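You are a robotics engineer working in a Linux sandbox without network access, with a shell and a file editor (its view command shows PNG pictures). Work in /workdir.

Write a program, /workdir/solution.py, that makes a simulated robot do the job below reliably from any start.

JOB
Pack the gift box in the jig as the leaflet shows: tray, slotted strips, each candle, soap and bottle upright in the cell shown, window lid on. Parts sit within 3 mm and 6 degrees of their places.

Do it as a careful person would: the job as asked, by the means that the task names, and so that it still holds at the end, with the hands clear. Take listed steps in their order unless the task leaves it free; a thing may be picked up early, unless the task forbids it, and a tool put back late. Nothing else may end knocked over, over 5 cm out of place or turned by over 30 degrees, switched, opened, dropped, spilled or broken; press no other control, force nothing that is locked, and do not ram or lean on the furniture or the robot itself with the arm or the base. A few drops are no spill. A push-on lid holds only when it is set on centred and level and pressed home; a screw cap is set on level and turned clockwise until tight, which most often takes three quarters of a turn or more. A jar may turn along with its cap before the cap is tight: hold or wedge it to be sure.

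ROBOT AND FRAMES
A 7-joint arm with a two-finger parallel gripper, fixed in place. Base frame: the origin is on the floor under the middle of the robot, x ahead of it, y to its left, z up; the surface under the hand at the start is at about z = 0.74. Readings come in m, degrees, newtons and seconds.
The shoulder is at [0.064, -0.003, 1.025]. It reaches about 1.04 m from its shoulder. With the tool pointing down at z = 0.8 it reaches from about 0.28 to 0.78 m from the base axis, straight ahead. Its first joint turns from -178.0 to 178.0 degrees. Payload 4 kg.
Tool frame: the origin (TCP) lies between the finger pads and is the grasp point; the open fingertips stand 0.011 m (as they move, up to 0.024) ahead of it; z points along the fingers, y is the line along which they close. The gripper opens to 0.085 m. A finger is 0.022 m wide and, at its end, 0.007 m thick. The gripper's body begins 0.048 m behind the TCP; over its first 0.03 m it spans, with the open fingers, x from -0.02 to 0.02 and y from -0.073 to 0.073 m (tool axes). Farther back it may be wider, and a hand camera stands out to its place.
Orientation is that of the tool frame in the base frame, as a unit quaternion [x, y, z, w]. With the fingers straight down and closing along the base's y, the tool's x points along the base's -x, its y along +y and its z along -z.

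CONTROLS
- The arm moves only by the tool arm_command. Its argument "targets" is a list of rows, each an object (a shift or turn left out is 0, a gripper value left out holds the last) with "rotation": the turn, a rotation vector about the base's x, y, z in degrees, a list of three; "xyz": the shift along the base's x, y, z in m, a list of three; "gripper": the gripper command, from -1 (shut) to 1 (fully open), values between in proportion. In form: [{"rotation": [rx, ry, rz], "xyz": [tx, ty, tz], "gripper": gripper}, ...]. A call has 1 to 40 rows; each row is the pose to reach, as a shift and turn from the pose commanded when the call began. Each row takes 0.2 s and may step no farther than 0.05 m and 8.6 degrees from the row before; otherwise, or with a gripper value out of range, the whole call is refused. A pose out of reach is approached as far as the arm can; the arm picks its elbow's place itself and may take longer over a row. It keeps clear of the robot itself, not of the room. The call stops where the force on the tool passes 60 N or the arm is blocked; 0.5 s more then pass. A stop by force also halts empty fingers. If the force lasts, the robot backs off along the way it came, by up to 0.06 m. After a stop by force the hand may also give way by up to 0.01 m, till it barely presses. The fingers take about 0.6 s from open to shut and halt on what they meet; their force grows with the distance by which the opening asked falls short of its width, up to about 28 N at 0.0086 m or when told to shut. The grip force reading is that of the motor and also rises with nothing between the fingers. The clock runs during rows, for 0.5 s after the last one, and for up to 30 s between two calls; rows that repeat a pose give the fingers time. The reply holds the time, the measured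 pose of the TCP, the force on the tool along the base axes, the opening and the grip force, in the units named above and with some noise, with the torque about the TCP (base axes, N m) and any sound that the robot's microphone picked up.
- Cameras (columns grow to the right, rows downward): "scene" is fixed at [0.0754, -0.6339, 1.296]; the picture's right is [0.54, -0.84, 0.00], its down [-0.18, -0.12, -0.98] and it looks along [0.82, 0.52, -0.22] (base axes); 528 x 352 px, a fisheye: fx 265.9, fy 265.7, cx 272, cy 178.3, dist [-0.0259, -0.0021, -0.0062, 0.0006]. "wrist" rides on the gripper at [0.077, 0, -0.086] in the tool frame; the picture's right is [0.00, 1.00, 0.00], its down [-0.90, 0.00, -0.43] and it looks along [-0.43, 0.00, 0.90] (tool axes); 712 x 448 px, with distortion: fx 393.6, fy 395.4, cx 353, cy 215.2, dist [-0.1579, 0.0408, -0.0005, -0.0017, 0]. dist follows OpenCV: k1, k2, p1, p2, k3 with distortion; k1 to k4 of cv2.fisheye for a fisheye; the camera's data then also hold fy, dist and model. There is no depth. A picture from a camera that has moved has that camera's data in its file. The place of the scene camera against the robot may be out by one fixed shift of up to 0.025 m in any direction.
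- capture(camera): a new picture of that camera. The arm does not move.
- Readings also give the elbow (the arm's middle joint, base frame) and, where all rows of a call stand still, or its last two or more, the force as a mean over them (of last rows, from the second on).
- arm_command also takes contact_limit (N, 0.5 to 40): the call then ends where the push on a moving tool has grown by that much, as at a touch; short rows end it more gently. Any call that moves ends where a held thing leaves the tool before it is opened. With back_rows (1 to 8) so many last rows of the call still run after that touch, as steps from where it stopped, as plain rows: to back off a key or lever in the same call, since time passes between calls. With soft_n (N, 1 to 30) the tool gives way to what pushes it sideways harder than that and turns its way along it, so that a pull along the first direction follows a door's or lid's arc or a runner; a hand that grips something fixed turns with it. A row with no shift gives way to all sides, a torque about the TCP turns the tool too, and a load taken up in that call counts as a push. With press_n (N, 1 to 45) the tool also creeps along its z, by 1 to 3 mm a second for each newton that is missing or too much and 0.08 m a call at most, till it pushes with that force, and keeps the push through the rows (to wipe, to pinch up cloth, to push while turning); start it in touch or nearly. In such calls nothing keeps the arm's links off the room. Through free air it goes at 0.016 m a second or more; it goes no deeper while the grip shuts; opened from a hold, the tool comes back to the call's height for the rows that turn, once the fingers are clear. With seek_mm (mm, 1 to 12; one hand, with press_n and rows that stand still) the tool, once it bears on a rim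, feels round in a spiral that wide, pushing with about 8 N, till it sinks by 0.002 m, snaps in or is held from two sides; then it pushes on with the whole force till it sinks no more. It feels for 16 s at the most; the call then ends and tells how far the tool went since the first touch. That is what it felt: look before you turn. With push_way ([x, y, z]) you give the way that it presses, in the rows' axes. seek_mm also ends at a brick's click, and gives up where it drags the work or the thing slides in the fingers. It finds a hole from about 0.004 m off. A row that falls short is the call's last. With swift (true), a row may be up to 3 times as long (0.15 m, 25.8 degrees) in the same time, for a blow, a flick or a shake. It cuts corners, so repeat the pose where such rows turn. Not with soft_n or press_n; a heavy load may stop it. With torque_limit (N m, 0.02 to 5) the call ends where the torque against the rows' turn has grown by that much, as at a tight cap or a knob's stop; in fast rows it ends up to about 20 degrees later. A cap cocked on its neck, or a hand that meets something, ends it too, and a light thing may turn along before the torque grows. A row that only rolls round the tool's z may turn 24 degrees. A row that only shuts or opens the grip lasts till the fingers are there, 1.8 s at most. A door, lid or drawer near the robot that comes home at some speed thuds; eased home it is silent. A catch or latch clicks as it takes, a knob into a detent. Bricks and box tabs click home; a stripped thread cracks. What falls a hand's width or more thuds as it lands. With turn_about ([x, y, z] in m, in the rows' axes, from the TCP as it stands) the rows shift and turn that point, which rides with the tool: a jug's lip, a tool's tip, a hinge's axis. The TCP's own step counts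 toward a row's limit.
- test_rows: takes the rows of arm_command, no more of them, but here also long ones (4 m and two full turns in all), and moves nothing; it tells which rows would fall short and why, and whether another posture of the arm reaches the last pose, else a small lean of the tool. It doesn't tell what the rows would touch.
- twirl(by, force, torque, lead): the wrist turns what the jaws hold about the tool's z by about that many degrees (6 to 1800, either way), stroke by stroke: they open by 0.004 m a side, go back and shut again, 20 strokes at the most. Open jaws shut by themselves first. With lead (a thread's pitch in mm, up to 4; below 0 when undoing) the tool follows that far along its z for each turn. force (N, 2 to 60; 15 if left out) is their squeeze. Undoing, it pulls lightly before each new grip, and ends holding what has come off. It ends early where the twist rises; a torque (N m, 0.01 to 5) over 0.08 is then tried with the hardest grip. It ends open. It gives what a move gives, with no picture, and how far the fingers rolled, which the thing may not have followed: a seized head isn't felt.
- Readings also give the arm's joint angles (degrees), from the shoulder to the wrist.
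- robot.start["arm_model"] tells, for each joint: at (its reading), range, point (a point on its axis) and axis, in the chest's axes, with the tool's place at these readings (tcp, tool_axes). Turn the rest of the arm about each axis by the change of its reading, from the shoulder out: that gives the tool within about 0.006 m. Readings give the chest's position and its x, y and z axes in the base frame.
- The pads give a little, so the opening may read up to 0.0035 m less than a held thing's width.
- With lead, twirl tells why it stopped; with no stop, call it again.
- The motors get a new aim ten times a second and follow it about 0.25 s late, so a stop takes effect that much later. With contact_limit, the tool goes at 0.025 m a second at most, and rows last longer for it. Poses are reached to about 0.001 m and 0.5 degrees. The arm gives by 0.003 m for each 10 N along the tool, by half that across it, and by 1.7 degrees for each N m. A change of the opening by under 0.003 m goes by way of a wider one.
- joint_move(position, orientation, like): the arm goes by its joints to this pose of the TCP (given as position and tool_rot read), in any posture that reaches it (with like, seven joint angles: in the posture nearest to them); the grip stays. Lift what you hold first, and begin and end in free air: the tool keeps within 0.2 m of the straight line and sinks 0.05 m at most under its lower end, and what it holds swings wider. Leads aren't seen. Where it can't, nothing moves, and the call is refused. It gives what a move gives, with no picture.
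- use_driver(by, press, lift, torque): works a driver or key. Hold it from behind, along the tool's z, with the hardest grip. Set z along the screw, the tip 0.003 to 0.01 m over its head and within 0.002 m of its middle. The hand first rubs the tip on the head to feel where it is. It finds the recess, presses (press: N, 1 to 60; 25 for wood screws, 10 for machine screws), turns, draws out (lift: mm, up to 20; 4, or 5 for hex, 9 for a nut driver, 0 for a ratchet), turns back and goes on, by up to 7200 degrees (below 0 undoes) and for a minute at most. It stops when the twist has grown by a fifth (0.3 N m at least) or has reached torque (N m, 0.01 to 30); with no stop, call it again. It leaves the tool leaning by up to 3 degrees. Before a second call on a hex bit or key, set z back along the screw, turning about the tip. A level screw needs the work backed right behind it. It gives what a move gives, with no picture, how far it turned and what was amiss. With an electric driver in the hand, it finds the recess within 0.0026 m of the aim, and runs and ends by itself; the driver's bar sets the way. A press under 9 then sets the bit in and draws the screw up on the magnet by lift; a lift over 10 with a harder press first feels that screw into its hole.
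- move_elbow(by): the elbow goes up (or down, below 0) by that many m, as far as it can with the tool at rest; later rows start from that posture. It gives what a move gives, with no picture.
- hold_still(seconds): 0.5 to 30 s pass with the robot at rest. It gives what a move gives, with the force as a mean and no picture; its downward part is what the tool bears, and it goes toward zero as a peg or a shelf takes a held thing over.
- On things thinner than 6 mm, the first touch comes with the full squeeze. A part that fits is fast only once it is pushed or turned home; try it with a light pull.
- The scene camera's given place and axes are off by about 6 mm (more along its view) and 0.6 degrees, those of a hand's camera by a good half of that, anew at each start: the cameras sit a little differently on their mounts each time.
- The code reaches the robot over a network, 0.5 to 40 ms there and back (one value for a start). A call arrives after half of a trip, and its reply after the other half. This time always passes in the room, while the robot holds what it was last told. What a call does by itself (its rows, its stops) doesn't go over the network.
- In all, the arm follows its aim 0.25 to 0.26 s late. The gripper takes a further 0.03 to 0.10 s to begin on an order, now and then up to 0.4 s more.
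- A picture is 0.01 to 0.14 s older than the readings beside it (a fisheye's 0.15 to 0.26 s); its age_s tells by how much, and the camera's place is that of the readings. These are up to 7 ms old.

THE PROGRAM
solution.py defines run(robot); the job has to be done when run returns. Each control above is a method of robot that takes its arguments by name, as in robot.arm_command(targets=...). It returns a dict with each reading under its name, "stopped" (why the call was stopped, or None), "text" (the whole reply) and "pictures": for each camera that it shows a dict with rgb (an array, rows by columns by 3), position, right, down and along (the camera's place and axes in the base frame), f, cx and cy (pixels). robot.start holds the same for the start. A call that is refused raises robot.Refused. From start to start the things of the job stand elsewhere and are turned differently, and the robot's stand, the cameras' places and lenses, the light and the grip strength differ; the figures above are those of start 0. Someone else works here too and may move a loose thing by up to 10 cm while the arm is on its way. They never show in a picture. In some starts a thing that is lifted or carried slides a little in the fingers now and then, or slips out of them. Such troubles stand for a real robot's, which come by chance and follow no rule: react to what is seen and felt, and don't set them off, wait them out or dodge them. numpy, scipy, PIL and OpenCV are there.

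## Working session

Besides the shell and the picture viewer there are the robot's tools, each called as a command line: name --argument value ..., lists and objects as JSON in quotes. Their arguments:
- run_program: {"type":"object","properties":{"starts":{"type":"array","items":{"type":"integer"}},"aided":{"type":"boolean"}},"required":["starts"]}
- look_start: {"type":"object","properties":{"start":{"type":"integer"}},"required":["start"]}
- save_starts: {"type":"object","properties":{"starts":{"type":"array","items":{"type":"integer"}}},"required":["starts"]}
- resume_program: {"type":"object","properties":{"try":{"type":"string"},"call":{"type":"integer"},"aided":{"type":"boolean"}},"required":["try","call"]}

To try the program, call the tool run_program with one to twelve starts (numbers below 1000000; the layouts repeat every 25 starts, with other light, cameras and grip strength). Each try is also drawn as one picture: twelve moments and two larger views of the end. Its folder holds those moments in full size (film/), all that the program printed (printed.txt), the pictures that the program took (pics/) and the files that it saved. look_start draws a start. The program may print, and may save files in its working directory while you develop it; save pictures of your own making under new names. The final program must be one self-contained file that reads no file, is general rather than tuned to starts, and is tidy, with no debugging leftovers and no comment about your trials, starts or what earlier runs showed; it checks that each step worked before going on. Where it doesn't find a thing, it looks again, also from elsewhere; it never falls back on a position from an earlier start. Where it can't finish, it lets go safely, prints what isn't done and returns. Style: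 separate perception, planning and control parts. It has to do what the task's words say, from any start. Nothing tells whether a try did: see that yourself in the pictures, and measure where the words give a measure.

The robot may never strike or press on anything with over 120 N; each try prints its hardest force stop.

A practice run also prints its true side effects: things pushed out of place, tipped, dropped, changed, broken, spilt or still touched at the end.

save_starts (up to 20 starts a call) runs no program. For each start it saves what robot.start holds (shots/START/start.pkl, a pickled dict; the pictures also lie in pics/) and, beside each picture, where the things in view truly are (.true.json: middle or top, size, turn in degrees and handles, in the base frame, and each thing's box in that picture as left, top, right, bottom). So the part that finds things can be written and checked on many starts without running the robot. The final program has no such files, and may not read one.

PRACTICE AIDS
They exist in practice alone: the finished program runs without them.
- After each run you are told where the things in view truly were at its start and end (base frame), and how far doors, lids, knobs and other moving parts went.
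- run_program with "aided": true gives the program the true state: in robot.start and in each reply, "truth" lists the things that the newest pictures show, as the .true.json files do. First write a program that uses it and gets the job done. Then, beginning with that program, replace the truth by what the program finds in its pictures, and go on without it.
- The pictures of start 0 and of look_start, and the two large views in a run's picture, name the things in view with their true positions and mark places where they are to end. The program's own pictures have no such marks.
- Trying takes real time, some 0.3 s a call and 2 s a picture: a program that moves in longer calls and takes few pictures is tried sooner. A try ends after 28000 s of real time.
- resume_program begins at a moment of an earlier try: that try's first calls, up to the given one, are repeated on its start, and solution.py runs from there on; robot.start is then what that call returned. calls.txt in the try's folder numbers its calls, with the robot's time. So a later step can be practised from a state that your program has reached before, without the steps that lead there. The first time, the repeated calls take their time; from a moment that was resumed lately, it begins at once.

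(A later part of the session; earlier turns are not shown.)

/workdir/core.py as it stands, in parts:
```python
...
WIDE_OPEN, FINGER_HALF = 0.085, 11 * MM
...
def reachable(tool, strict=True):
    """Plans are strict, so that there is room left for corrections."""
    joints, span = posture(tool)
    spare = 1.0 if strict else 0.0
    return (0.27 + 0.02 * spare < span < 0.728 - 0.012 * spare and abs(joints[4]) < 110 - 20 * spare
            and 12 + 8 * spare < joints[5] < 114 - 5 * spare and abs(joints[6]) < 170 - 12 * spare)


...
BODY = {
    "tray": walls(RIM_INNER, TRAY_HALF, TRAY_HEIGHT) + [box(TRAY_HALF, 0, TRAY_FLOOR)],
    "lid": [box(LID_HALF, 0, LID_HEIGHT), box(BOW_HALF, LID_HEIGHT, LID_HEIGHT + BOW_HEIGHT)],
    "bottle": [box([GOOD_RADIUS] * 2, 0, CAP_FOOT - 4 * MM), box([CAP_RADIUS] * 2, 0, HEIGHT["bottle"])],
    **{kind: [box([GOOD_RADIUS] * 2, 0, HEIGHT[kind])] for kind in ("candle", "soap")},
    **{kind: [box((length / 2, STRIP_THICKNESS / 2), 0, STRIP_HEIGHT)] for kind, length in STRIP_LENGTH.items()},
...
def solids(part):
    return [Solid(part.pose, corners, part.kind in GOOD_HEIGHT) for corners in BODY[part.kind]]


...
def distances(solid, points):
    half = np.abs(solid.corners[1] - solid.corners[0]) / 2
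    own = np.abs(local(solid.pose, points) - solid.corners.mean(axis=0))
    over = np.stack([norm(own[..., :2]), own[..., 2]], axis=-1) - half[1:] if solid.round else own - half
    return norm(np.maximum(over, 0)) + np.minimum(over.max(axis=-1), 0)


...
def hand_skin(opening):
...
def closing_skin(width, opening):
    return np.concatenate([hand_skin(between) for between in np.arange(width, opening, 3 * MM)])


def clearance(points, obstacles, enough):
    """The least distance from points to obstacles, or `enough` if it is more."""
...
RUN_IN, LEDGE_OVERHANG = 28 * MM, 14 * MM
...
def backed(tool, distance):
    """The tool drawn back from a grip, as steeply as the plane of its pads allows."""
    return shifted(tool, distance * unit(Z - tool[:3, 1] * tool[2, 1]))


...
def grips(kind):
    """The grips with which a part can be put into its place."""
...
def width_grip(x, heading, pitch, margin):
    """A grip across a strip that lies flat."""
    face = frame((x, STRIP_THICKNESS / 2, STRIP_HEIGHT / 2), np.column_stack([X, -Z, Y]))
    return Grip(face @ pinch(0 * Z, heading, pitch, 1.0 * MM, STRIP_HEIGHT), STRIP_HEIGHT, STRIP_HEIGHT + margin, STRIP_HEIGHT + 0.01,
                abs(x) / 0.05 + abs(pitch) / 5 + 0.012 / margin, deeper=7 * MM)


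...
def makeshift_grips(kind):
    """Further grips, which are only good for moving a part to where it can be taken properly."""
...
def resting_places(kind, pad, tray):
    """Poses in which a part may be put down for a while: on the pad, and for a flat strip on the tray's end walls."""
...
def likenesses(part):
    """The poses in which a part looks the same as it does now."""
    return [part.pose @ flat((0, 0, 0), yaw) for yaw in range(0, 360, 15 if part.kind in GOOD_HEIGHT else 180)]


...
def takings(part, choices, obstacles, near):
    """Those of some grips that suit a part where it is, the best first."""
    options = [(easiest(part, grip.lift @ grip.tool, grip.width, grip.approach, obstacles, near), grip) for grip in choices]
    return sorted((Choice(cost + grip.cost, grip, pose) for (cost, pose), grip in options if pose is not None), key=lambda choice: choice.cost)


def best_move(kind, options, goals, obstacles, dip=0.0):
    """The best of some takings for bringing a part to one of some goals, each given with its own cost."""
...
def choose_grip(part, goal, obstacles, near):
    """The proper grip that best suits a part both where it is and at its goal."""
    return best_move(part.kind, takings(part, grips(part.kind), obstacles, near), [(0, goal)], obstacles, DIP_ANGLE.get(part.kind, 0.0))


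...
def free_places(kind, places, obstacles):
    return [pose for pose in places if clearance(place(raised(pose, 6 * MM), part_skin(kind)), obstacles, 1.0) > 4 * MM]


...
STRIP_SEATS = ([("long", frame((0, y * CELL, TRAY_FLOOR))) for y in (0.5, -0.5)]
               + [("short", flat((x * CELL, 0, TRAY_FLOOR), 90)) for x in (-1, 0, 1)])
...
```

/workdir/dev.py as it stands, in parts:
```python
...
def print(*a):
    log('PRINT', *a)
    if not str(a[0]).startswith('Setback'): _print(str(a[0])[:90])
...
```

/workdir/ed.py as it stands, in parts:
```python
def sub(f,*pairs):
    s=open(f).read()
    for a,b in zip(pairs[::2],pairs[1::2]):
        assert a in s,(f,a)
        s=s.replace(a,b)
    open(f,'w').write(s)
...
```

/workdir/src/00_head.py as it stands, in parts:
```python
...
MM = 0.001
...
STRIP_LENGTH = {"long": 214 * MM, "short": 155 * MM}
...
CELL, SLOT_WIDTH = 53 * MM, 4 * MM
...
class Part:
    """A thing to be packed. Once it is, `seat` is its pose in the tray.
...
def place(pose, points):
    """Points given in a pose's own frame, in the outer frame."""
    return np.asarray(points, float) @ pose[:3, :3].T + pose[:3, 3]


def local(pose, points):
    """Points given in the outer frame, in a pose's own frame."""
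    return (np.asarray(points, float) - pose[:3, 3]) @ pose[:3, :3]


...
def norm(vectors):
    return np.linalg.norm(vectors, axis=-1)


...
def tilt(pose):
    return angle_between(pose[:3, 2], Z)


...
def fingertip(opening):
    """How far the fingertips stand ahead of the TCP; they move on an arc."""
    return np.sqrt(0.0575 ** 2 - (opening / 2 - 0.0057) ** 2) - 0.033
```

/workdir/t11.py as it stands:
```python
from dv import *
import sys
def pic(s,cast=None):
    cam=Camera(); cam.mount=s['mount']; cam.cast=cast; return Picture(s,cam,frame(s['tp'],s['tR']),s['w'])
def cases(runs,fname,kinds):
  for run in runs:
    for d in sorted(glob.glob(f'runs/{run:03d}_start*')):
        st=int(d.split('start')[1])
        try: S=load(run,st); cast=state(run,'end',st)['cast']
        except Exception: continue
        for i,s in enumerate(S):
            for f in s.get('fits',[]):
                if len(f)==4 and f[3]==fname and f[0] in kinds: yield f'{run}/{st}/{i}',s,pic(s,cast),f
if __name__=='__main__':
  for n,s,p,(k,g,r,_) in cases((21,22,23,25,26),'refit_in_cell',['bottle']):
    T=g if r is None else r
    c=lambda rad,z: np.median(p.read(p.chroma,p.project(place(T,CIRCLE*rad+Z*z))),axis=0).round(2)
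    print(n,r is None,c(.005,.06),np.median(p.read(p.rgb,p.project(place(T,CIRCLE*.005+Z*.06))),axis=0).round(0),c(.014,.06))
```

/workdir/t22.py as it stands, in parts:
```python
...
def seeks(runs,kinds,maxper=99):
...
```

```bash
cd /workdir && cat dev.py fault.py cfg.py build.py res.py t23.py; cat exp/slot.py exp/c.py
```

```text
import pickle as _pk, time as _tm, traceback as _tb, re as _re, zlib as _zl
np.set_printoptions(precision=4, suppress=True, linewidth=200)
_SHOTS, _T0, _JOB, _N = [], _tm.time(), [], [0]
def ps(T): return 'None' if T is None else f'{(T[:3,3]*1000).round(1)} yaw {bearing(T[:3,0]):.2f} lean {turn_vector(T[:3,:3]@turn(Z*-bearing(T[:3,0])))[:2].round(2)}'
def pj(T): return ps(T if T is None or _JOB[0].jig is None else inverse(_JOB[0].jig) @ T)
def log(*a):
    with open('log.txt', 'a') as f: f.write(_re.sub(r'\[ +', '[', _re.sub(r'(?<=\S) +', ' ', ' '.join(map(str, a)))) + '\n')
def _stack():
    return '>'.join(f.name for f in _tb.extract_stack() if f.name in _NAMES)
_call0 = Hand._call
def _call(self, control, **k):
    r = _call0(self, control, **k); _N[0] += 1
    if control == 'capture':
        c = dict(r['pictures']['wrist']); T = camera_pose(c) @ self.tool_in_camera
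        c.update(tag=_stack(), tp=T[:3,3], tR=T[:3,:3], w=self.opening, truth=r.get('truth'), call=_N[0], mount=self.camera.mount.copy(), jig=_JOB[0].jig)
        _SHOTS.append(c); log(f'#{_N[0]} PIC {len(_SHOTS)-1} {_stack()}')
    else:
        e = ''
        if control == 'arm_command':
            row = k['targets'][-1]; want = frame(self.aim[:3,3] + row['xyz'], turn(row['rotation']) @ self.aim[:3,:3])
            e = f'n{len(k["targets"])} e{(local(want,self.pose[:3,3])*1000).round(1)} {apart(self.pose,want)[1]:.1f}' + (f' J{self.joints.round()} model{posture(want)[0].round()} {posture(want)[1]:.3f}' if apart(self.pose,want)[0] > 5.5*MM and not self.stopped and 'press' not in _stack() and 'feel' not in _stack() else '')
        p = self.pose[:3,3] if _JOB[0].jig is None else local(_JOB[0].jig, self.pose[:3,3])
        log(f'#{_N[0]} t{r["time"]:.0f} {_stack()} {e} p{(p*1000).round(1)} F{(self.force@self.pose[:3,:3]).round(1)} M{(self.moment@self.pose[:3,:3]).round(2)} w{self.opening*1000:.1f}', ('STOP ' + _re.sub('the force on the tool changed by.*', 'touch', str(self.stopped)).replace('stopped in ', '')) if self.stopped else '', [l for l in r['text'].split('\n') if 'sound' in l or 'hear' in l] or '')
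    return r
Hand._call = _call
_NAMES = {n for c in (Explorer, Handler, Packer, Hand) for n in vars(c)} - {'pending', 'view_round', '_call', 'follow', 'move', 'look', 'view_bench', 'view', 'go', 'carry_to_tray'}
_fit0 = fit_edges
_FITS = []
def fit_edges(guess, outline, pictures, reach, slack, calibrate=False):
    f = _fit0(guess, outline, pictures, reach, slack, calibrate); _FITS.append(f); return f
def _wrap(name):
    f0 = globals()[name]
    def f(part, *a, **k):
        n = len(_FITS); r = f0(part, *a, **k)
        if not isinstance(part, Part): part = Part('tray' if 'rim' in name else 'lid' if 'lid' in name else 'jig', part)
        d = '' if r is None else f'moved {(local(part.pose, r[:3,3])*1000).round(1)} {turn_vector(part.pose[:3,:3].T@r[:3,:3]).round(1)}'
        if name == 'find_part': _SHOTS[-1].update(state=_pk.loads(_pk.dumps(_state())), mid=a[1], npic=len(a[0]), kind=part.kind)
        if _SHOTS: _SHOTS[-1].setdefault('fits', []).append((part.kind, part.pose.copy(), r, name))
        log('   ', name, part.kind, pj(r), d, ' '.join(f'{x.support:.2f}/{x.count}' for x in _FITS[n:][-6:])); return r
    globals()[name] = f
for _n in ('refit', 'refit_held', 'refit_in_cell', 'refit_rim', 'refit_jig', 'find_part', 'refit_seated_lid'): _wrap(_n)
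_init0 = Explorer.__init__
def _init(self, robot): _JOB.append(self); self.jig = None; _init0(self, robot)
Explorer.__init__ = _init
_tinit = Trouble.__init__
def _trouble(self, *a): _tinit(self, *a); log('TROUBLE', *a, '|', _stack())
_print = print
def print(*a):
    log('PRINT', *a)
    if not str(a[0]).startswith('Setback'): _print(str(a[0])[:90])
Trouble.__init__ = _trouble
def _state():
    j = _JOB[0]
    pk = lambda p: None if p is None else (p.kind, p.pose, p.seat, p.lost, p.fresh)
    return dict(bench=j.bench, jig=j.jig, pad=j.pad, plan=j.plan, layout=j.layout, tray=pk(j.tray), lid=pk(j.lid), strips=[pk(p) for p in j.strips], goods=[pk(p) for p in j.goods], mount=j.hand.camera.mount, cast=j.hand.camera.cast, home=j.tray_home, centred=j.centred, checked=j.checked)
_STEP = [0]
def checkpoint(name):
    _pk.dump(dict(_state(), call=_N[0], step=_STEP[0]), open(f'state_{name}.pkl', 'wb')); log('CHECKPOINT', name, _N[0], 'real', round(_tm.time() - _T0))
def restore(job, s):
    A = lambda x: None if x is None else np.array(x)
    un = lambda p: None if p is None else Part(p[0], A(p[1]), A(p[2]), *p[3:])
    job.bench, job.jig, job.pad, job.plan, job.layout = A(s['bench']), A(s['jig']), A(s['pad']), A(s['plan']), s['layout']
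    job.tray, job.lid, job.strips, job.goods = un(s['tray']), un(s['lid']), [un(p) for p in s['strips']], [un(p) for p in s['goods']]
    job.hand.camera.mount, job.hand.camera.cast = np.array(s['mount']), np.array(s['cast']); _STEP[0] = s['step']
    job.tray_home, job.centred, job.checked = A(s.get('home')), s.get('centred', s['step'] > 10), s.get('checked', False)
    if s['step'] > 4 and 'home' not in s: job.tray.seat = frame()
_UNTIL = [None]
class _Stop(Exception): pass
_pending0 = Packer.pending
def _pending(self):
    r = _pending0(self); n = 25 - len(r)
    if n > _STEP[0]: _STEP[0] = n; checkpoint(f's{n:02d}')
    if _UNTIL[0] and n >= _UNTIL[0] and not self.held: raise _Stop
    return r
Packer.pending = _pending
_main = run
def run(robot):
    try: _main(robot)
    except _Stop: pass
    except Exception: log(_tb.format_exc()); _print(_tb.format_exc()[-130:])
    finally:
        _pk.dump(_SHOTS, open('shots.pkl', 'wb'))
        if _JOB: checkpoint('end')

_take0 = Handler.take
def _take(self, part, grip):
    log('TAKE', part.kind, pj(part.pose), f'tilt {tilt(part.pose):.0f} w{grip.width*1000:.0f}/{grip.approach*1000:.0f} lift{tilt(grip.lift):.0f} slant{180-tilt(part.pose@grip.lift@grip.tool):.0f}'); _take0(self, part, grip)
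Handler.take = _take
# practice only: let go of the held part at a random row of a carry
import random as _rnd
_RATE, _LIMIT = {}, {}
_call1 = Hand._call
def _call2(self, control, **k):
    j = _JOB[0]; st = _stack()
    if control == 'arm_command' and j.held is not None and st.endswith('carry>bring>travel'):
        kind = 'good' if j.held.kind in GOOD_HEIGHT else 'strip' if j.held.kind in STRIP_LENGTH else j.held.kind
        if _rnd.random() < _RATE.get(kind, 0) and _LIMIT.get(kind, 99) > 0:
            _LIMIT[kind] = _LIMIT.get(kind, 99) - 1
            rows = k['targets']; at = _rnd.randrange(min(2, len(rows) - 1), len(rows))
            for r in rows[at:]: r['gripper'] = 2 * (j.grip.width + 0.008) / WIDE_OPEN - 1
            log('DROP', j.held.kind, at, len(rows))
            k['targets'] = rows[:at + 5]
            _call1(self, control, **k)
            r = _call1(self, control, targets=[{'xyz': [0, 0, 0], 'rotation': [0, 0, 0], 'gripper': -1}])
            self.stopped = 'the held thing left the tool (injected)'
            return r
    return _call1(self, control, **k)
Hand._call = _call2
_RATE.update(tray=0.7, strip=0.45); _LIMIT.update(tray=1, strip=2); _UNTIL[0] = 11
import glob,sys
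def core(): return ''.join(open(f).read() for f in sorted(glob.glob('/workdir/src/[0-9]*.py'))).rstrip()+'\n'
def write():
    import os
    t=f'/workdir/core{os.getpid()}.tmp'; open(t,'w').write(core()); os.replace(t,'/workdir/core.py')
if __name__=='__main__':
    s=core(); open('/workdir/core.py','w').write(s)
    if len(sys.argv)>1:
        open('/workdir/solution.py','w').write(s+''.join('\n\n'+open(f).read() for f in sys.argv[1:] if f!='final'))
"res.py RUN START CHECKPOINTNAME body.py : body defines go(job)"
import sys,glob,pickle,numpy as np,build
run,start,name,body=sys.argv[1:5]
if name.isdigit():
    f=f'runs/{int(run):03d}_start{start}/shots.pkl'; sh=pickle.load(open(f,'rb'))[int(name)]; s=dict(sh['state'],call=sh['call'],step=5)
else:
    f=sorted(glob.glob(f'runs/{int(run):03d}_start{start}/state_{name}*.pkl'))[0]; s=pickle.load(open(f,'rb'))
def L(x):
    if isinstance(x,np.ndarray): return x.tolist()
    if isinstance(x,dict): return {k:L(v) for k,v in x.items()}
    if isinstance(x,(list,tuple)): return [L(v) for v in x]
    return x
src=build.core()+'\n\n'+open('dev.py').read()+'\n'+''.join(open(b).read()+'\n' for b in sys.argv[4:])+f'''
_STATE={L(s)!r}
class _R:
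    def __init__(s,r):
        s._r=r; s.start=dict(r.arm_command(targets=[{{}}])); s.start['pictures']=r.capture(camera='wrist')['pictures']
    def __getattr__(s,n): return getattr(s._r,n)
_run0=_main
def _main(robot):
    global Packer
    job=Packer(_R(robot)); restore(job,_STATE); _N[0]=_STATE['call']+2
    Packer=lambda robot: job
    go(job) if 'go' in globals() else _run0(robot)
'''
open('solution.py','w').write(src); compile(src,'s','exec'); print('try',f.split('/')[1],'call',s['call'])
"plan on logged seeks"
from t22 import *
STRIP_GOAL={'long':STRIP_SEATS[0][1],'short':STRIP_SEATS[3][1]}
for n,s,P,(k,g,old,_),known,fix,z in seeks(list(map(int,sys.argv[3:])),sys.argv[1].split(','),int(sys.argv[2])):
    if old is None or norm(P[0].eye-s['mid'])>.33: continue
    part=Part(k,old); ob=fix+[x for p in known if p.kind in BODY for x in solids(p)]; tray=z['tray'][1]; near=P[-1].tool; t0=time.time()
    goal=tray@(STRIP_GOAL[k] if k in STRIP_GOAL else LID_SEAT if k=='lid' else CELL_SEATS[1,1]) if k!='tray' else z['jig']
    d=lambda c:None if c.grip is None else f'{c.cost:.1f} w{c.grip.width*1e3:.0f}/{c.grip.approach*1e3:.0f} lift{tilt(c.grip.lift):.0f} '+('' if c.goal is None else str((local(z["jig"],c.goal[:3,3])*1e3).round())+f' t{tilt(c.goal):.0f}')
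    a=choose_grip(part,goal,ob,near); b=choose_detour(part,goal,free_places(k,resting_places(k,z['pad'],tray),ob),ob,near) if a.grip is None else Choice(); t1=time.time()
    try: tool,st=choose_shove(part,ob,near,z['bench'][:3,3]); sh=f"{(local(z['jig'],place(tool,Z*fingertip(0)))*1e3).round()} {(st@z['jig'][:3,:3]*1e3).round()}"
    except Trouble: sh=None
    print(n,k,(local(z['jig'],part.middle)*1e3).round(),f'tilt {tilt(old):.0f}','|',d(a),'|',d(b),f'{t1-t0:.0f}s | shove',sh,f'{time.time()-t1:.0f}s')
def _shallow(self,height):
    hand=self.hand; hand.feel(raised(hand.aim,-5*MM),4.0,step=2.5*MM,soft_n=1.0)
    if hand.touched: raise Trouble('the strip did not go down')
Handler.push_home=_shallow
_TILT=[0]
def go(job):
    hand=job.hand; kind,seat=STRIP_SEATS[_WHICH]
    strip=next(s for s in reversed(job.strips) if s.kind==kind and s.seat is None)
    def truth(tag):
        hand.look(); T=[t for t in _SHOTS[-1]['truth'] if kind in t['name']]; t=min(T,key=lambda t:norm(np.array(t['centre'])-hand.pose[:3,3])); tr=[t for t in _SHOTS.pop()['truth'] if 'tray' in t['name']]
        _TILT[0]=t['tilt']; log('TRUTH',tag,(local(job.jig,t['centre'])*1000).round(0),t['tilt'],[(local(job.jig,x['centre'])*1000).round(0) for x in tr])
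    for ex,ey,yaw in _TRIALS:
        try:
            if not job.held: job.fetch(strip,job.tray.pose@seat)
            goal=job.carry_to_tray(seat)
            log('TRIAL',ex,ey,yaw)
            job.slot_in(goal@flat((ex*MM,ey*MM,0),yaw)); truth('OK')
            end=place(hand.pose@job.in_hand,X*STRIP_LENGTH[kind]/2); back=swung(hand.aim,end,goal[:3,1]*8)
            hand.follow([blend(hand.aim,back,k/4) for k in (1,2,3,4)]); hand.go(shifted(hand.aim,-goal[:3,0]*10*MM)); hand.go(raised(hand.aim,0.03))
            if _TILT[0]>1: job.square_strip([p for p in job.places_for(strip) if tilt(p)<45])
        except Trouble:
            if job.tray.seat is None: return
            if job.held and job.holding():
                truth('FAIL'); job.back_off()
                with suppress(Trouble): job.square_strip([p for p in job.places_for(strip) if tilt(p)<45])
            else: job.recover()
_WHICH=0; _TRIALS=[(0,2.5,0),(0,-2.5,0),(2,2,0.3),(-2,-2,-0.3),(0,0,0.8),(0,0,-0.8),(0,3.5,0),(0,-3.5,0),(0,0,1.2),(0,0,-1.2),(0,2,-0.5),(0,-2,0.5)]
```

```bash
cd /workdir && cat t22.py | head -40; grep -n "def finger_pieces" -A22 src/*.py; cat > t27.py <<'E'
from t22 import *
STRIP_GOAL={'long':STRIP_SEATS[0][1],'short':STRIP_SEATS[3][1]}
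for n,s,P,(k,g,old,_),known,fix,z in seeks([32],['long','short'],12):
    if old is None or norm(P[0].eye-s['mid'])>.33: continue
    if not ('9/41' in str(n) or '15/52' in str(n)): continue
    part=Part(k,old); ob=fix+[x for p in known if p.kind in BODY for x in solids(p)]
    print(n,k,old[:3,3],tilt(old))
    for grip in [width_grip(x,0,0,m) for x in (0,-CELL,CELL) for m in (0.014,0.007)]:
      for pose in likenesses(part):
        tool=pose@grip.tool
        if tool[2,2]>-.25: continue
        print(round(grip.approach*1e3),[ (i,round(distances(o,place(tool,closing_skin(grip.width,grip.approach))).min()*1e3,1),round(distances(o,place(tool,hand_skin(grip.approach))).min()*1e3,1)) for i,o in enumerate(ob) if distances(o,place(tool,closing_skin(grip.width,grip.approach))).min()<2e-3], reachable(tool))
E
python3 t27.py
```

```text
"t22.py kinds maxper RUN... : rerun find_part on logged seeks"
from t11 import *
NM={'tray':'kraft tray','long':'long strip','short':'short strip','candle':'green candle','soap':'pink soap','bottle':'oil bottle','lid':'window lid'}
def seeks(runs,kinds,maxper=99):
  for run in runs:
    for d in sorted(glob.glob(f'runs/{run:03d}_start*'),key=lambda d:int(d.split('start')[1])):
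        st=int(d.split('start')[1]); S=load(run,st); c=0
        for i,s in enumerate(S):
            if s.get('kind') not in kinds or c>=maxper: continue
            c+=1; z=s['state']; cam=Camera(); cam.mount,cam.cast=z['mount'],z['cast']
            P=pics(S[i-s['npic']+1:i+1],cam); f=[f for f in s['fits'] if f[3]=='find_part'][0]
            parts=[Part(*p) for p in [z['tray'],z['lid']]+z['strips']+z['goods']]
            known=[p for p in parts if not p.lost]+[Part('jig',z['jig'])]
            yield f'{run}/{st}/{i}',s,P,f,known,furniture(z['bench'],z['jig'],z['pad'],z['plan']),z
if __name__=='__main__':
  for n,s,P,(k,g,old,_),known,fix,z in seeks(list(map(int,sys.argv[3:])),sys.argv[1].split(','),int(sys.argv[2])):
    t0=time.time(); r=find_part(Part(k,g),P,s['mid'],known,fix); dt=time.time()-t0
    T=[t for t in s['truth'] or [] if t['name']==NM[k]]
    if r is None: print(n,k,'NONE','old',old is not None,f'{dt:.0f}s',[(norm(t['centre']-s['mid'])*1000).round() for t in T]); continue
    p=Part(k,r); t=min(T,key=lambda t:norm(p.middle-t['centre'])) if T else None
    print(n,k,t and ((p.middle-t['centre'])*1000).round(1),f'tilt {tilt(r):.0f}/{t and t["tilt"]}',f'{dt:.0f}s','' if old is None else f'vs old {angle_between(r[:3,2],old[:3,2]):.0f}', *([round(slot_contrast(Part(k,r@f),P),2) for f in (frame(),upturn(k))] if k in STRIP_LENGTH else []))
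src/10_picture.py:126:def finger_pieces(opening, margin=0.0):
src/10_picture.py-127-    """Corners of the convex pieces of the finger on the tool's +y side."""
src/10_picture.py-128-    face, tip = opening / 2, fingertip(opening)
src/10_picture.py-129-
src/10_picture.py-130-    def section(back, half_width, inner, outer):
src/10_picture.py-131-        return [(x, y, tip - back) for x in (-half_width - margin, half_width + margin) for y in (inner, outer + margin)]
src/10_picture.py-132-
src/10_picture.py-133-    end = section(-margin, 0.011, face - margin / 3, face + 0.007)
src/10_picture.py-134-    root = section(0.037, 0.011, face - margin / 3, face + 0.014)
src/10_picture.py-135-    joint = section(0.039, 0.019, face + 0.001, face + 0.018)
src/10_picture.py-136-    knuckle = section(0.047, 0.019, face + 0.001, face + 0.031)
src/10_picture.py-137-    palm = section(tip + 0.064, 0.019, 0.010, 0.066 + face / 6)
src/10_picture.py-138-    return [np.array(a + b) for a, b in ((end, root), (joint, knuckle), (knuckle, palm))]
src/10_picture.py-139-
src/10_picture.py-140-
src/10_picture.py-141-# ======================================================================================
src/10_picture.py-142-# Perception: fitting the edges of a known shape to pictures
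src/10_picture.py-143-# ======================================================================================
src/10_picture.py-144-
src/10_picture.py-145-# Points on edges, in a part's frame, with the edges' direction and the way out of the face
src/10_picture.py-146-# that they bound. `look` is that face's colour, "bright" (brighter than what lies beyond)
src/10_picture.py-147-# or "any".
src/10_picture.py-148-Edges = namedtuple("Edges", "points along outward look")
32/9/41 long [0.1681 0.6038 0.7533] 84.39588039537514
50 [(3, np.float64(1.0), np.float64(2.3))] True
43 [(3, np.float64(1.0), np.float64(1.5))] True
50 [(3, np.float64(0.4), np.float64(1.7))] True
43 [(3, np.float64(0.4), np.float64(0.9))] True
50 [] True
43 [] True
32/15/52 short [0.5536 0.4763 0.7537] 90.0
50 [] True
43 [] True
50 [] True
43 [] True
50 [(3, np.float64(1.9), np.float64(4.0))] False
43 [(3, np.float64(1.9), np.float64(2.8))] False
```

```bash
cd /workdir && cat > t27.py <<'E'
from t22 import *
STRIP_GOAL={'long':STRIP_SEATS[0][1],'short':STRIP_SEATS[3][1]}
for n,s,P,(k,g,old,_),known,fix,z in seeks([32],['long','short'],12):
    if old is None or norm(P[0].eye-s['mid'])>.33: continue
    if not ('9/41' in str(n) or '15/52' in str(n)): continue
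    part=Part(k,old); ob=fix+[x for p in known if p.kind in BODY for x in solids(p)]; near=P[-1].tool; tray=z['tray'][1]; goal=tray@STRIP_GOAL[k]
    print(n,k,old[:3,3],tilt(old))
    T=takings(part,grips(k)+makeshift_grips(k),ob,near)
    print([(round(c.cost,1),round(c.grip.width*1e3),round(c.grip.approach*1e3)) for c in T])
    places=free_places(k,resting_places(k,z['pad'],tray),ob)
    for p in places:
        print((local(z['jig'],p[:3,3])*1e3).round(),tilt(p).round(),choose_grip(Part(k,p),goal,ob,near).cost, best_move(k,T,[(0,p)],ob).cost)
    for p in places[-2:]:
      for grip in grips(k)[-24:][:6]:
        for pose in likenesses(Part(k,p)):
            tool=pose@grip.lift@grip.tool
            if tool[2,2]>-.25: continue
            print(round(grip.approach*1e3),[ (i,round(distances(o,place(tool,closing_skin(grip.width,grip.approach))).min()*1e3,1),round(distances(o,place(tool,hand_skin(grip.approach))).min()*1e3,1),round(distances(o,place(tool,hand_skin(grip.width))).min()*1e3,1)) for i,o in enumerate(ob) if distances(o,place(tool,closing_skin(grip.width,grip.approach))).min()<2e-3], reachable(tool))
E
python3 t27.py
```

```text
32/9/41 long [0.1681 0.6038 0.7533] 84.39588039537514
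[(np.float64(2.7), 36, 50), (np.float64(2.7), 36, 50), (np.float64(3.9), 36, 43), (np.float64(4.0), 36, 50), (np.float64(4.1), 36, 50), (np.float64(4.3), 36, 43), (np.float64(4.4), 36, 50), (np.float64(5.0), 36, 50), (np.float64(5.2), 36, 43), (np.float64(5.5), 36, 50), (np.float64(5.7), 36, 43), (np.float64(5.8), 36, 50), (np.float64(5.8), 36, 50), (np.float64(5.9), 36, 43), (np.float64(6.0), 36, 50), (np.float64(6.1), 36, 43), (np.float64(6.4), 36, 50), (np.float64(7.0), 36, 50), (np.float64(7.1), 36, 43), (np.float64(7.2), 36, 43), (np.float64(7.2), 36, 50), (np.float64(7.2), 36, 50), (np.float64(7.3), 36, 43), (np.float64(7.4), 36, 50), (np.float64(7.4), 36, 43), (np.float64(7.6), 36, 43), (np.float64(8.5), 36, 43), (np.float64(8.5), 36, 43), (np.float64(8.7), 36, 50), (np.float64(8.8), 36, 43), (np.float64(8.9), 36, 43), (np.float64(10.4), 36, 43)]
[-320. -188.   -2.] 0.0 10.440598745035587 inf
[-320. -170.   -2.] 0.0 inf inf
[-320. -155.   -2.] 0.0 inf inf
[-319. -137.   -2.] 0.0 inf inf
[-319. -122.   -2.] 0.0 inf inf
[-318. -104.   -2.] 0.0 12.184221534859734 inf
[-318.  -89.   -2.] 0.0 0.697106364255473 inf
[-317.  -71.   -2.] 0.0 0.46404622164210585 inf
[-317.  -56.   -2.] 0.0 0.45530687556204835 inf
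[-316.  -38.   -2.] 0.0 0.445208162122091 inf
[89.  1. 42.] 90.0 inf 4.6436622669590175
[-87.   1.  42.] 90.0 inf 3.090488505211365
34 [(11, np.float64(-1.2), np.float64(1.9), np.float64(0.3))] True
42 [(11, np.float64(-1.4), np.float64(4.0), np.float64(2.5))] True
53 [(11, np.float64(-1.6), np.float64(7.2), np.float64(4.6)), (21, np.float64(1.7), np.float64(12.7), np.float64(4.2))] True
34 [(11, np.float64(-1.2), np.float64(1.9), np.float64(0.3)), (26, np.float64(-9.2), np.float64(-9.2), np.float64(-9.2)), (27, np.float64(-18.7), np.float64(-18.4), np.float64(-10.3))] True
42 [(11, np.float64(-1.4), np.float64(4.0), np.float64(2.5)), (27, np.float64(-15.2), np.float64(-15.4), np.float64(-5.6))] True
53 [(11, np.float64(-1.6), np.float64(7.2), np.float64(4.6)), (27, np.float64(-8.2), np.float64(-8.7), np.float64(5.0))] True
34 [(13, np.float64(-1.2), np.float64(1.9), np.float64(0.3))] False
42 [(13, np.float64(-1.4), np.float64(4.0), np.float64(2.5))] False
53 [(13, np.float64(-1.6), np.float64(7.2), np.float64(4.6))] False
34 [(13, np.float64(-1.2), np.float64(1.9), np.float64(0.3)), (16, np.float64(-0.4), np.float64(-0.4), np.float64(-0.4))] False
42 [(13, np.float64(-1.4), np.float64(4.0), np.float64(2.5))] False
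53 [(13, np.float64(-1.6), np.float64(7.2), np.float64(4.6))] False
32/15/52 short [0.5536 0.4763 0.7537] 90.0
[(np.float64(2.7), 36, 50), (np.float64(3.1), 36, 50), (np.float64(4.2), 36, 43), (np.float64(4.6), 36, 43), (np.float64(4.8), 36, 50), (np.float64(5.1), 36, 50), (np.float64(5.7), 36, 50), (np.float64(6.0), 36, 50), (np.float64(6.1), 36, 50), (np.float64(6.2), 36, 50), (np.float64(6.3), 36, 43), (np.float64(6.6), 36, 43), (np.float64(7.1), 36, 43), (np.float64(7.5), 36, 43), (np.float64(7.6), 36, 43), (np.float64(7.8), 36, 43)]
[-322. -169.   -2.] 0.0 10.695905740498542 inf
[-322. -151.   -2.] 0.0 inf inf
[-322. -136.   -2.] 0.0 2.208108989266487 inf
[-322. -118.   -2.] 0.0 2.472594928671495 inf
[-322. -103.   -2.] 0.0 2.4434393925590356 inf
[-322.  -85.   -2.] 0.0 5.107111631878156 inf
[-322.  -70.   -2.] 0.0 5.7435762386355655 inf
[-322.  -52.   -2.] 0.0 5.712611804174708 inf
[-322.  -37.   -2.] 0.0 6.425830536918031 inf
[-322.  -19.   -2.] 0.0 6.479016328535647 inf
[88.  0. 42.] 90.0 inf 3.525120581747291
[-88.  -0.  41.] 90.0 inf 6.386142609029148
34 [(11, np.float64(-1.2), np.float64(1.9), np.float64(0.3)), (25, np.float64(-18.5), np.float64(-18.0), np.float64(-11.6)), (26, np.float64(-0.2), np.float64(-0.2), np.float64(-0.1)), (33, np.float64(-2.9), np.float64(-2.9), np.float64(-2.9))] True
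42 [(11, np.float64(-1.4), np.float64(4.0), np.float64(2.5)), (25, np.float64(-15.3), np.float64(-15.4), np.float64(-3.6)), (26, np.float64(-0.1), np.float64(-0.1), np.float64(-0.1))] True
53 [(11, np.float64(-1.6), np.float64(7.2), np.float64(4.6)), (25, np.float64(-8.0), np.float64(-7.4), np.float64(6.7)), (26, np.float64(-0.1), np.float64(-0.1), np.float64(8.4))] True
34 [(11, np.float64(-1.2), np.float64(1.9), np.float64(0.3)), (25, np.float64(-0.6), np.float64(-0.6), np.float64(-0.5)), (26, np.float64(-18.8), np.float64(-18.3), np.float64(-11.5)), (33, np.float64(-2.8), np.float64(-2.8), np.float64(-2.8))] True
42 [(11, np.float64(-1.4), np.float64(4.0), np.float64(2.5)), (25, np.float64(-0.6), np.float64(-0.6), np.float64(1.3)), (26, np.float64(-15.5), np.float64(-15.2), np.float64(-5.3))] True
53 [(11, np.float64(-1.6), np.float64(7.2), np.float64(4.6)), (25, np.float64(-0.6), np.float64(-0.5), np.float64(10.0)), (26, np.float64(-8.4), np.float64(-8.7), np.float64(5.2))] True
34 [(13, np.float64(-1.2), np.float64(1.9), np.float64(0.3))] False
42 [(13, np.float64(-1.4), np.float64(4.0), np.float64(2.5))] False
53 [(13, np.float64(-1.6), np.float64(7.2), np.float64(4.6))] False
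34 [(13, np.float64(-1.2), np.float64(1.9), np.float64(0.3)), (16, np.float64(-1.1), np.float64(-1.1), np.float64(-1.1))] False
42 [(13, np.float64(-1.4), np.float64(4.0), np.float64(2.5))] False
53 [(13, np.float64(-1.6), np.float64(7.2), np.float64(4.6))] False
```

```bash
cd /workdir && cat ed.py | head -20 && cat > e.py <<'E'
from ed import *
sub(L,'''    return np.concatenate([hand_skin(between) for between in np.arange(width, opening, 3 * MM)])
''','''    """The shut hand, and the room that its pads sweep as it shuts."""
    pads = [(x, side * between / 2, fingertip(between) - back) for between in np.arange(width, opening, 3 * MM)
            for x, side, back in product((-FINGER_HALF, 0, FINGER_HALF), (-1, 1), (0.006, 0.016, 0.026))]
    return np.concatenate([hand_skin(width), pads])
''')
E
python3 e.py && python3 build.py && time python3 t23.py long,short 12 32
```

```text
def sub(f,*pairs):
    s=open(f).read()
    for a,b in zip(pairs[::2],pairs[1::2]):
        assert a in s,(f,a)
        s=s.replace(a,b)
    open(f,'w').write(s)
def between(f,a,b,new):
    s=open(f).read(); i=s.index(a); j=len(s) if b is None else s.index(b,i+1); open(f,'w').write(s[:i]+new+s[j:])
H,P,T,G,K,L,C,J=['/workdir/src/'+n for n in ('00_head.py','10_picture.py','20_things.py','25_goods.py','27_parts.py','30_planning.py','40_control.py','50_job.py')]
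32/6/44 short [-190.  -54.    0.] tilt 90 | None | 21.0 w36/50 lift0 [87. -0. 42.] t90 4s | shove [-190.  -54.    3.] [  9. -34.  -0.] 0s
32/8/47 short [-13.  -5.  41.] tilt 90 | None | None 12s | shove [-13.  -5.  44.] [34.  9.  0.] 0s
32/9/41 long [-220.  -51.    1.] tilt 84 | None | 23.0 w36/50 lift0 [89.  1. 42.] t90 4s | shove [-220.  -51.    4.] [-25.  25.   0.] 0s
32/9/48 long [129.   0.  21.] tilt 123 | None | None 5s | shove [ 147. -125.   11.] [12. 44. -0.] 0s
32/9/55 long [142.  20.   0.] tilt 40 | None | None 8s | shove [113. 119.   0.] [ 31. -31.  -0.] 0s
32/9/62 long [152.  19.   4.] tilt 19 | 6.1 w3/34 lift18 [-2. 28.  4.] t0 | None 0s | shove [ 120. -100.    4.] [12. 43. -0.] 0s
32/10/41 long [-303.  -38.    3.] tilt 80 | None | None 9s | shove [-303.  -38.    6.] [25. 25.  0.] 0s
32/10/48 long [-304.  -38.    2.] tilt 90 | None | None 9s | shove [-304.  -38.    5.] [25. 25. -0.] 0s
32/10/55 long [-326.  -36.   -0.] tilt 90 | None | None 9s | shove [-326.  -36.    3.] [25. 25. -0.] 0s
32/10/62 long [-326.  -36.   -0.] tilt 90 | None | None 10s | shove [-326.  -36.    3.] [25. 25. -0.] 0s
32/10/69 long [-326.  -37.   -0.] tilt 90 | None | None 11s | shove [-326.  -37.    3.] [25. 25.  0.] 0s
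32/10/76 long [-331.  -36.   -0.] tilt 90 | None | None 10s | shove [-331.  -36.    3.] [25. 25. -0.] 0s
32/14/38 long [-321.  -52.   -0.] tilt 90 | None | None 5s | shove [-322.  -54.    6.] [30. 18.  0.] 0s
32/14/45 long [-319.  -50.   -0.] tilt 90 | None | None 5s | shove [-320.  -51.    7.] [30. 18. -0.] 0s
32/14/52 long [-342.  -46.   -0.] tilt 90 | None | None 5s | shove [-342.  -47.    6.] [30. 18. -0.] 0s
32/14/59 long [-355.  -46.   -0.] tilt 90 | None | None 5s | shove [-355.  -48.    6.] [30. 18. -0.] 0s
32/14/66 long [-362.  -43.   -0.] tilt 90 | None | None 5s | shove [-362.  -45.    6.] [35.  0.  0.] 0s
32/14/73 long [-374.  -40.    2.] tilt 97 | None | None 5s | shove [-374.  -42.    8.] [35.  0. -0.] 0s
32/15/42 short [-320.  -99.    8.] tilt 0 | 4.7 w3/18 lift0 [2. 1. 4.] t0 | None 0s | shove [-338. -111.   22.] [37. 21. -0.] 0s
32/15/52 short [-246.  -58.   -0.] tilt 90 | None | None 4s | shove [-247.  -59.    6.] [35.  0. -0.] 0s
32/15/60 short [83.  7. 31.] tilt 0 | 6.6 w3/14 lift0 [0. 1. 4.] t0 | None 1s | shove [99.  7. 41.] [-43.  -0.   0.] 0s
32/16/44 short [-321. -124.   16.] tilt 0 | 0.7 w3/18 lift0 [-2.  0.  4.] t0 | None 0s | shove [-360. -135.   -0.] [46. 12. -0.] 0s
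32/17/50 long [-101.  -33.   41.] tilt 90 | None | 22.2 w36/50 lift0 [89.  0. 42.] t90 4s | shove [-101.  -33.   44.] [34.  9.  0.] 0s
32/17/57 long [ 19. -29.  41.] tilt 11 | 0.3 w3/18 lift0 [ 1. 28.  4.] t0 | None 0s | shove [143. -62.  41.] [-47.  13.   0.] 0s
real	2m14.590s
user	2m14.415s
sys	0m0.146s
```

```bash
cd /workdir && cat > t27.py <<'E'
from t22 import *
STRIP_GOAL={'long':STRIP_SEATS[0][1],'short':STRIP_SEATS[3][1]}
for n,s,P,(k,g,old,_),known,fix,z in seeks([32],['short'],12):
    if old is None or norm(P[0].eye-s['mid'])>.33: continue
    if not ('8/47' in str(n) or '15/52' in str(n)): continue
    part=Part(k,old); ob=fix+[x for p in known if p.kind in BODY for x in solids(p)]; near=P[-1].tool; tray=z['tray'][1]; goal=tray@STRIP_GOAL[k]
    print(n,k,old[:3,3],tilt(old), [(p.kind,(local(z['jig'],p.pose[:3,3])*1e3).round()) for p in known if p.kind in STRIP_LENGTH])
    places=free_places(k,resting_places(k,z['pad'],tray),ob)
    for p in places[-2:]:
      for grip in grips(k)+makeshift_grips(k):
        for pose in likenesses(Part(k,p)):
            tool=pose@grip.lift@grip.tool
            if tool[2,2]>-.25 or grip.width>.01 or not reachable(tool): continue
            room = min(clearance(place(backed(tool, share * RUN_IN), hand_skin(grip.approach)), ob, 6 * MM) for share in (0, 0.5, 1))
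            if room<0.3e-3: continue
            print(round(grip.approach*1e3),(grip.tool[:3,3]*1e3).round(),round(room*1e3,1),[ (i,round(distances(o,place(tool,closing_skin(grip.width,grip.approach))).min()*1e3,1),round(distances(o,place(tool,hand_skin(grip.width))).min()*1e3,1)) for i,o in enumerate(ob) if distances(o,place(tool,closing_skin(grip.width,grip.approach))).min()<1e-3])
E
python3 t27.py; grep -n "TAKE\|TROUBLE\|find_part" runs/032_start15/log.txt | cut -c1-170 | sed -n 1,30p;  grep -n "TAKE\|TROUBLE\|find_part" runs/032_start8/log.txt | cut -c1-170 | sed -n 1,30p
```

```text
32/8/47 short [0.2819 0.5192 0.7949] 89.99999999999997 [('short', array([0., 3., 4.])), ('short', array([-51.,   3.,   4.])), ('long', array([  2., -24.,   4.])), ('long', array([ 2., 29.,  4.]))]
42 [ 9.  0. 48.] 4.0 []
53 [ 9.  0. 48.] 6.0 []
42 [ 9.  0. 48.] 2.5 []
53 [ 9.  0. 48.] 2.7 []
42 [ 7.  0. 50.] 2.2 []
53 [ 7.  0. 50.] 6.0 []
42 [ 7.  0. 50.] 3.9 []
53 [ 7.  0. 50.] 6.0 []
42 [ 4.  0. 51.] 3.8 []
53 [ 4.  0. 51.] 6.0 []
42 [12.  0. 50.] 3.9 []
53 [12.  0. 50.] 6.0 []
42 [ 0.  0. 48.] 4.0 []
42 [ 0.  0. 48.] 4.0 []
53 [ 0.  0. 48.] 6.0 []
53 [ 0.  0. 48.] 6.0 []
42 [-5.  0. 51.] 3.8 []
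53 [-5.  0. 51.] 6.0 []
42 [ 5.  0. 51.] 3.8 []
53 [ 5.  0. 51.] 6.0 []
42 [-53.   0.  48.] 4.0 []
53 [-53.   0.  48.] 6.0 []
53 [-48.   0.  51.] 6.0 []
34 [53.  0. 48.] 1.9 [(11, np.float64(0.3), np.float64(0.3))]
42 [53.  0. 48.] 4.0 []
53 [53.  0. 48.] 6.0 []
53 [48.  0. 51.] 6.0 []
53 [-5.  0. 51.] 0.3 []
53 [ 5.  0. 51.] 0.3 []
42 [-58.   0.  51.] 3.8 []
53 [-58.   0.  51.] 6.0 []
42 [58.  0. 51.] 3.8 []
53 [58.  0. 51.] 6.0 []
32/15/52 short [0.5536 0.4763 0.7537] 90.0 [('short', array([-322., -161.,  -10.])), ('short', array([-54.,   3.,   4.])), ('long', array([  0., -27.,   4.])), ('long', array([ 0., 26.,  4.]))]
40:TAKE tray [387.6 139.7 -7.8] yaw 169.51 lean [0.3 -0.33] tilt 0 w3/22 lift0 slant0
48:TROUBLE a move ended early (the held thing left the tool (injected)) | pack_tray>carry>bring>travel
56:    find_part tray [218.8 104.4 33.1] yaw -4.64 lean [2.03 20.88] moved [-71.4 -47.3 -47.3] [-32.5 0.5 176.2] 0.28/220 0.32/260 0.28/96 0.34/163 0.36/310 0.28/239
63:    find_part tray [219. 104.4 33.1] yaw -4.68 lean [1.84 21.22] moved [-71.6 -47.3 -47.4] [-33. 0.1 176.1] 0.35/289 0.31/263 0.21/69 0.36/191 0.27/220 0.31/262
65:TAKE tray [219. 104.4 33.1] yaw 175.32 lean [1.84 21.22] tilt 21 w3/22 lift0 slant21
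83:    find_part tray [387.4 138.9 -7.9] yaw 169.78 lean [0.31 -0.1 ] moved [-0.2 0.3 -2.1] [0.3 -0.3 0. ] 0.94/871 0.94/869 0.13/24 0.24/49 0.17/65 0.14/54
90:    find_part tray [387.2 139. -8.1] yaw -10.25 lean [0.02 -0.14] moved [-0. 0.3 -2.3] [0.3 0.9 -180. ] 0.96/826 0.96/826 0.18/29 0.21/32 0.17/55 0.15/48
94:TAKE tray [387.1 139. -7.8] yaw 169.67 lean [0.22 -0.23] tilt 0 w3/22 lift0 slant0
116:TAKE long [-321.3 -29.2 -10.5] yaw 0.38 lean [-0.32 -0.02] tilt 0 w3/18 lift0 slant15
136:TAKE long [-318.5 -62.5 -10.6] yaw 0.32 lean [-0.86 -0.05] tilt 1 w3/18 lift0 slant10
158:TAKE short [-320.7 -95.2 -10.1] yaw 0.32 lean [-0.09 -0.02] tilt 0 w3/18 lift0 slant5
166:TROUBLE a move ended early (the held thing left the tool (injected)) | pack_strip>carry>bring>travel
175:    find_part short [-320.5 -98.5 -10.4] yaw -179.65 lean [0. -0.03] moved [-14.3 7.6 -40.2] [0.1 -0.1 179.9] 0.50/140 0.48/113 0.59/178 0.56/167 0.56/146 0.58/174
182:    find_part short [-320.4 -98.5 -10.3] yaw -179.68 lean [0. -0.05] moved [-14.1 7.6 -40.1] [0. -0.1 179.9] 0.61/143 0.43/102 0.43/106 0.56/130 0.57/159 0.51/129
200:TAKE short [-321.4 -98.8 -10.3] yaw -179.74 lean [0.06 -0.05] tilt 0 w3/18 lift0 slant10
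222:TAKE short [-321.1 -131. -10.1] yaw 0.38 lean [0.94 0.01] tilt 1 w3/18 lift0 slant1
229:TROUBLE a move ended early (the held thing left the tool (injected)) | pack_strip>carry>bring>travel
237:    find_part short [-239.6 -74. -0.2] yaw 23.70 lean [-82.29 -36.44] moved [-19.7 14.7 -35.1] [-90.5 5.4 -6. ] 0.60/177 0.60/181 0.57/171 0.60/179 0.70/181 0.67/199
244:    find_part short [-239.2 -74.3 -0.3] yaw -156.25 lean [-82.32 -36.39] moved [-19.4 14.3 -35.2] [7.6 124.1 122.9] 0.58/143 0.57/171 0.48/132 0.50/149 0.58/173 0.86/
259:TAKE short [-239. -74.4 -0.3] yaw -156.23 lean [-82.3 -36.41] tilt 90 w36/50 lift0 slant0
268:TROUBLE a move ended early (None) | pack_strip>fetch>put_down>bring>travel
294:TROUBLE the short strip could not be grasped where it was | pack_strip>fetch
303:    find_part short [83.8 6.4 21.1] yaw -89.87 lean [-0.23 0. ] moved [4.7 -20.3 -3.5] [0.1 -127.6 -126.8] 0.87/69 0.76/67 0.75/76 0.83/95 0.67/74 0.60/77
310:    find_part short [83.1 7. 13.5] yaw 90.08 lean [-0.01 0. ] moved [5.3 -28. -4.1] [-90.3 -0.3 0.2] 0.56/60 0.83/100 0.69/91 0.77/105 0.60/84 0.48/61
329:TAKE short [83.6 5.7 13.6] yaw -89.89 lean [0.02 0.16] tilt 0 w3/14 lift0 slant15
350:TAKE short [-320.5 -164.5 -10.1] yaw -179.71 lean [0.81 -0. ] tilt 1 w3/18 lift0 slant1
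40:TAKE tray [315. 91.2 -8.2] yaw 1.58 lean [0.17 0.41] tilt 0 w3/22 lift0 slant0
47:TROUBLE a move ended early (the held thing left the tool (injected)) | pack_tray>carry>bring>travel
55:    find_part tray [103.9 53. 12. ] yaw 3.14 lean [0.03 -0.21] moved [-7.2 20.6 -33. ] [-0.2 -0.2 2.5] 0.27/261 0.28/264 0.60/220 0.96/572 0.82/788 0.82/789
62:    find_part tray [104. 53. 12.2] yaw -176.79 lean [-0.04 -0.1 ] moved [-7.1 20.7 -32.9] [0.1 -0.4 -177.4] 0.33/263 0.33/263 0.54/159 0.38/202 0.78/630 0.35/286
66:TAKE tray [104.5 53.2 12. ] yaw 3.29 lean [0.12 0.37] tilt 0 w3/22 lift0 slant0
84:    find_part tray [313.4 91. -8.1] yaw -178.71 lean [0.24 -0.24] moved [-2. 0.4 -1.9] [-0. 0.2 180. ] 0.94/928 0.34/319 0.98/385 0.92/550 0.94/928 0.95/935
91:    find_part tray [313.1 91.4 -8.3] yaw 1.42 lean [0.03 -0.2 ] moved [-2.3 0.7 -2. ] [-0.3 0. 0.1] 0.31/246 0.30/228 0.98/289 0.91/456 0.93/741 0.93/741
95:TAKE tray [313.9 91.4 -8.1] yaw 1.44 lean [0.06 0.38] tilt 0 w3/22 lift0 slant0
119:TAKE long [-320. -40.3 -10. ] yaw 2.74 lean [0.08 -0.09] tilt 0 w3/14 lift0 slant0
142:TAKE long [-317.8 -71.6 -9.8] yaw 2.77 lean [2.51 0.09] tilt 3 w3/18 lift0 slant3
165:TAKE short [-317.2 -107.1 -9.7] yaw -177.27 lean [-2.17 -0.21] tilt 2 w3/18 lift0 slant2
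192:TAKE short [-315.5 -140. -9.8] yaw -177.19 lean [-0.5 -0.07] tilt 1 w3/18 lift0 slant1
212:TAKE short [-314.1 -172.5 -9.8] yaw -177.21 lean [-0.12 -0.09] tilt 0 w3/18 lift0 slant0
219:TROUBLE a move ended early (the held thing left the tool (injected)) | pack_strip>carry>bring>travel
227:    find_part short [-29.3 -11.7 43. ] yaw 110.89 lean [-33.53 88.96] moved [22.6 -37.3 -10. ] [94.9 -5.3 -4.2] 0.76/67 0.65/62 0.78/54 0.59/56 0.69/59 0.78/71
234:    find_part short [-30.1 -11.3 40.9] yaw 110.78 lean [-31.77 84.2 ] moved [23.3 -36.8 -12.1] [89.9 -4.9 -4.7] 0.59/70 0.58/72 0.76/71 0.66/70 0.58/73 0.67/66
249:TAKE short [-30. -11.8 40.9] yaw 110.81 lean [-31.82 84.19] tilt 90 w36/50 lift0 slant0
263:TAKE short [88. 0.7 41.5] yaw 90.24 lean [-0.29 89.96] tilt 90 w3/42 lift25 slant65
```

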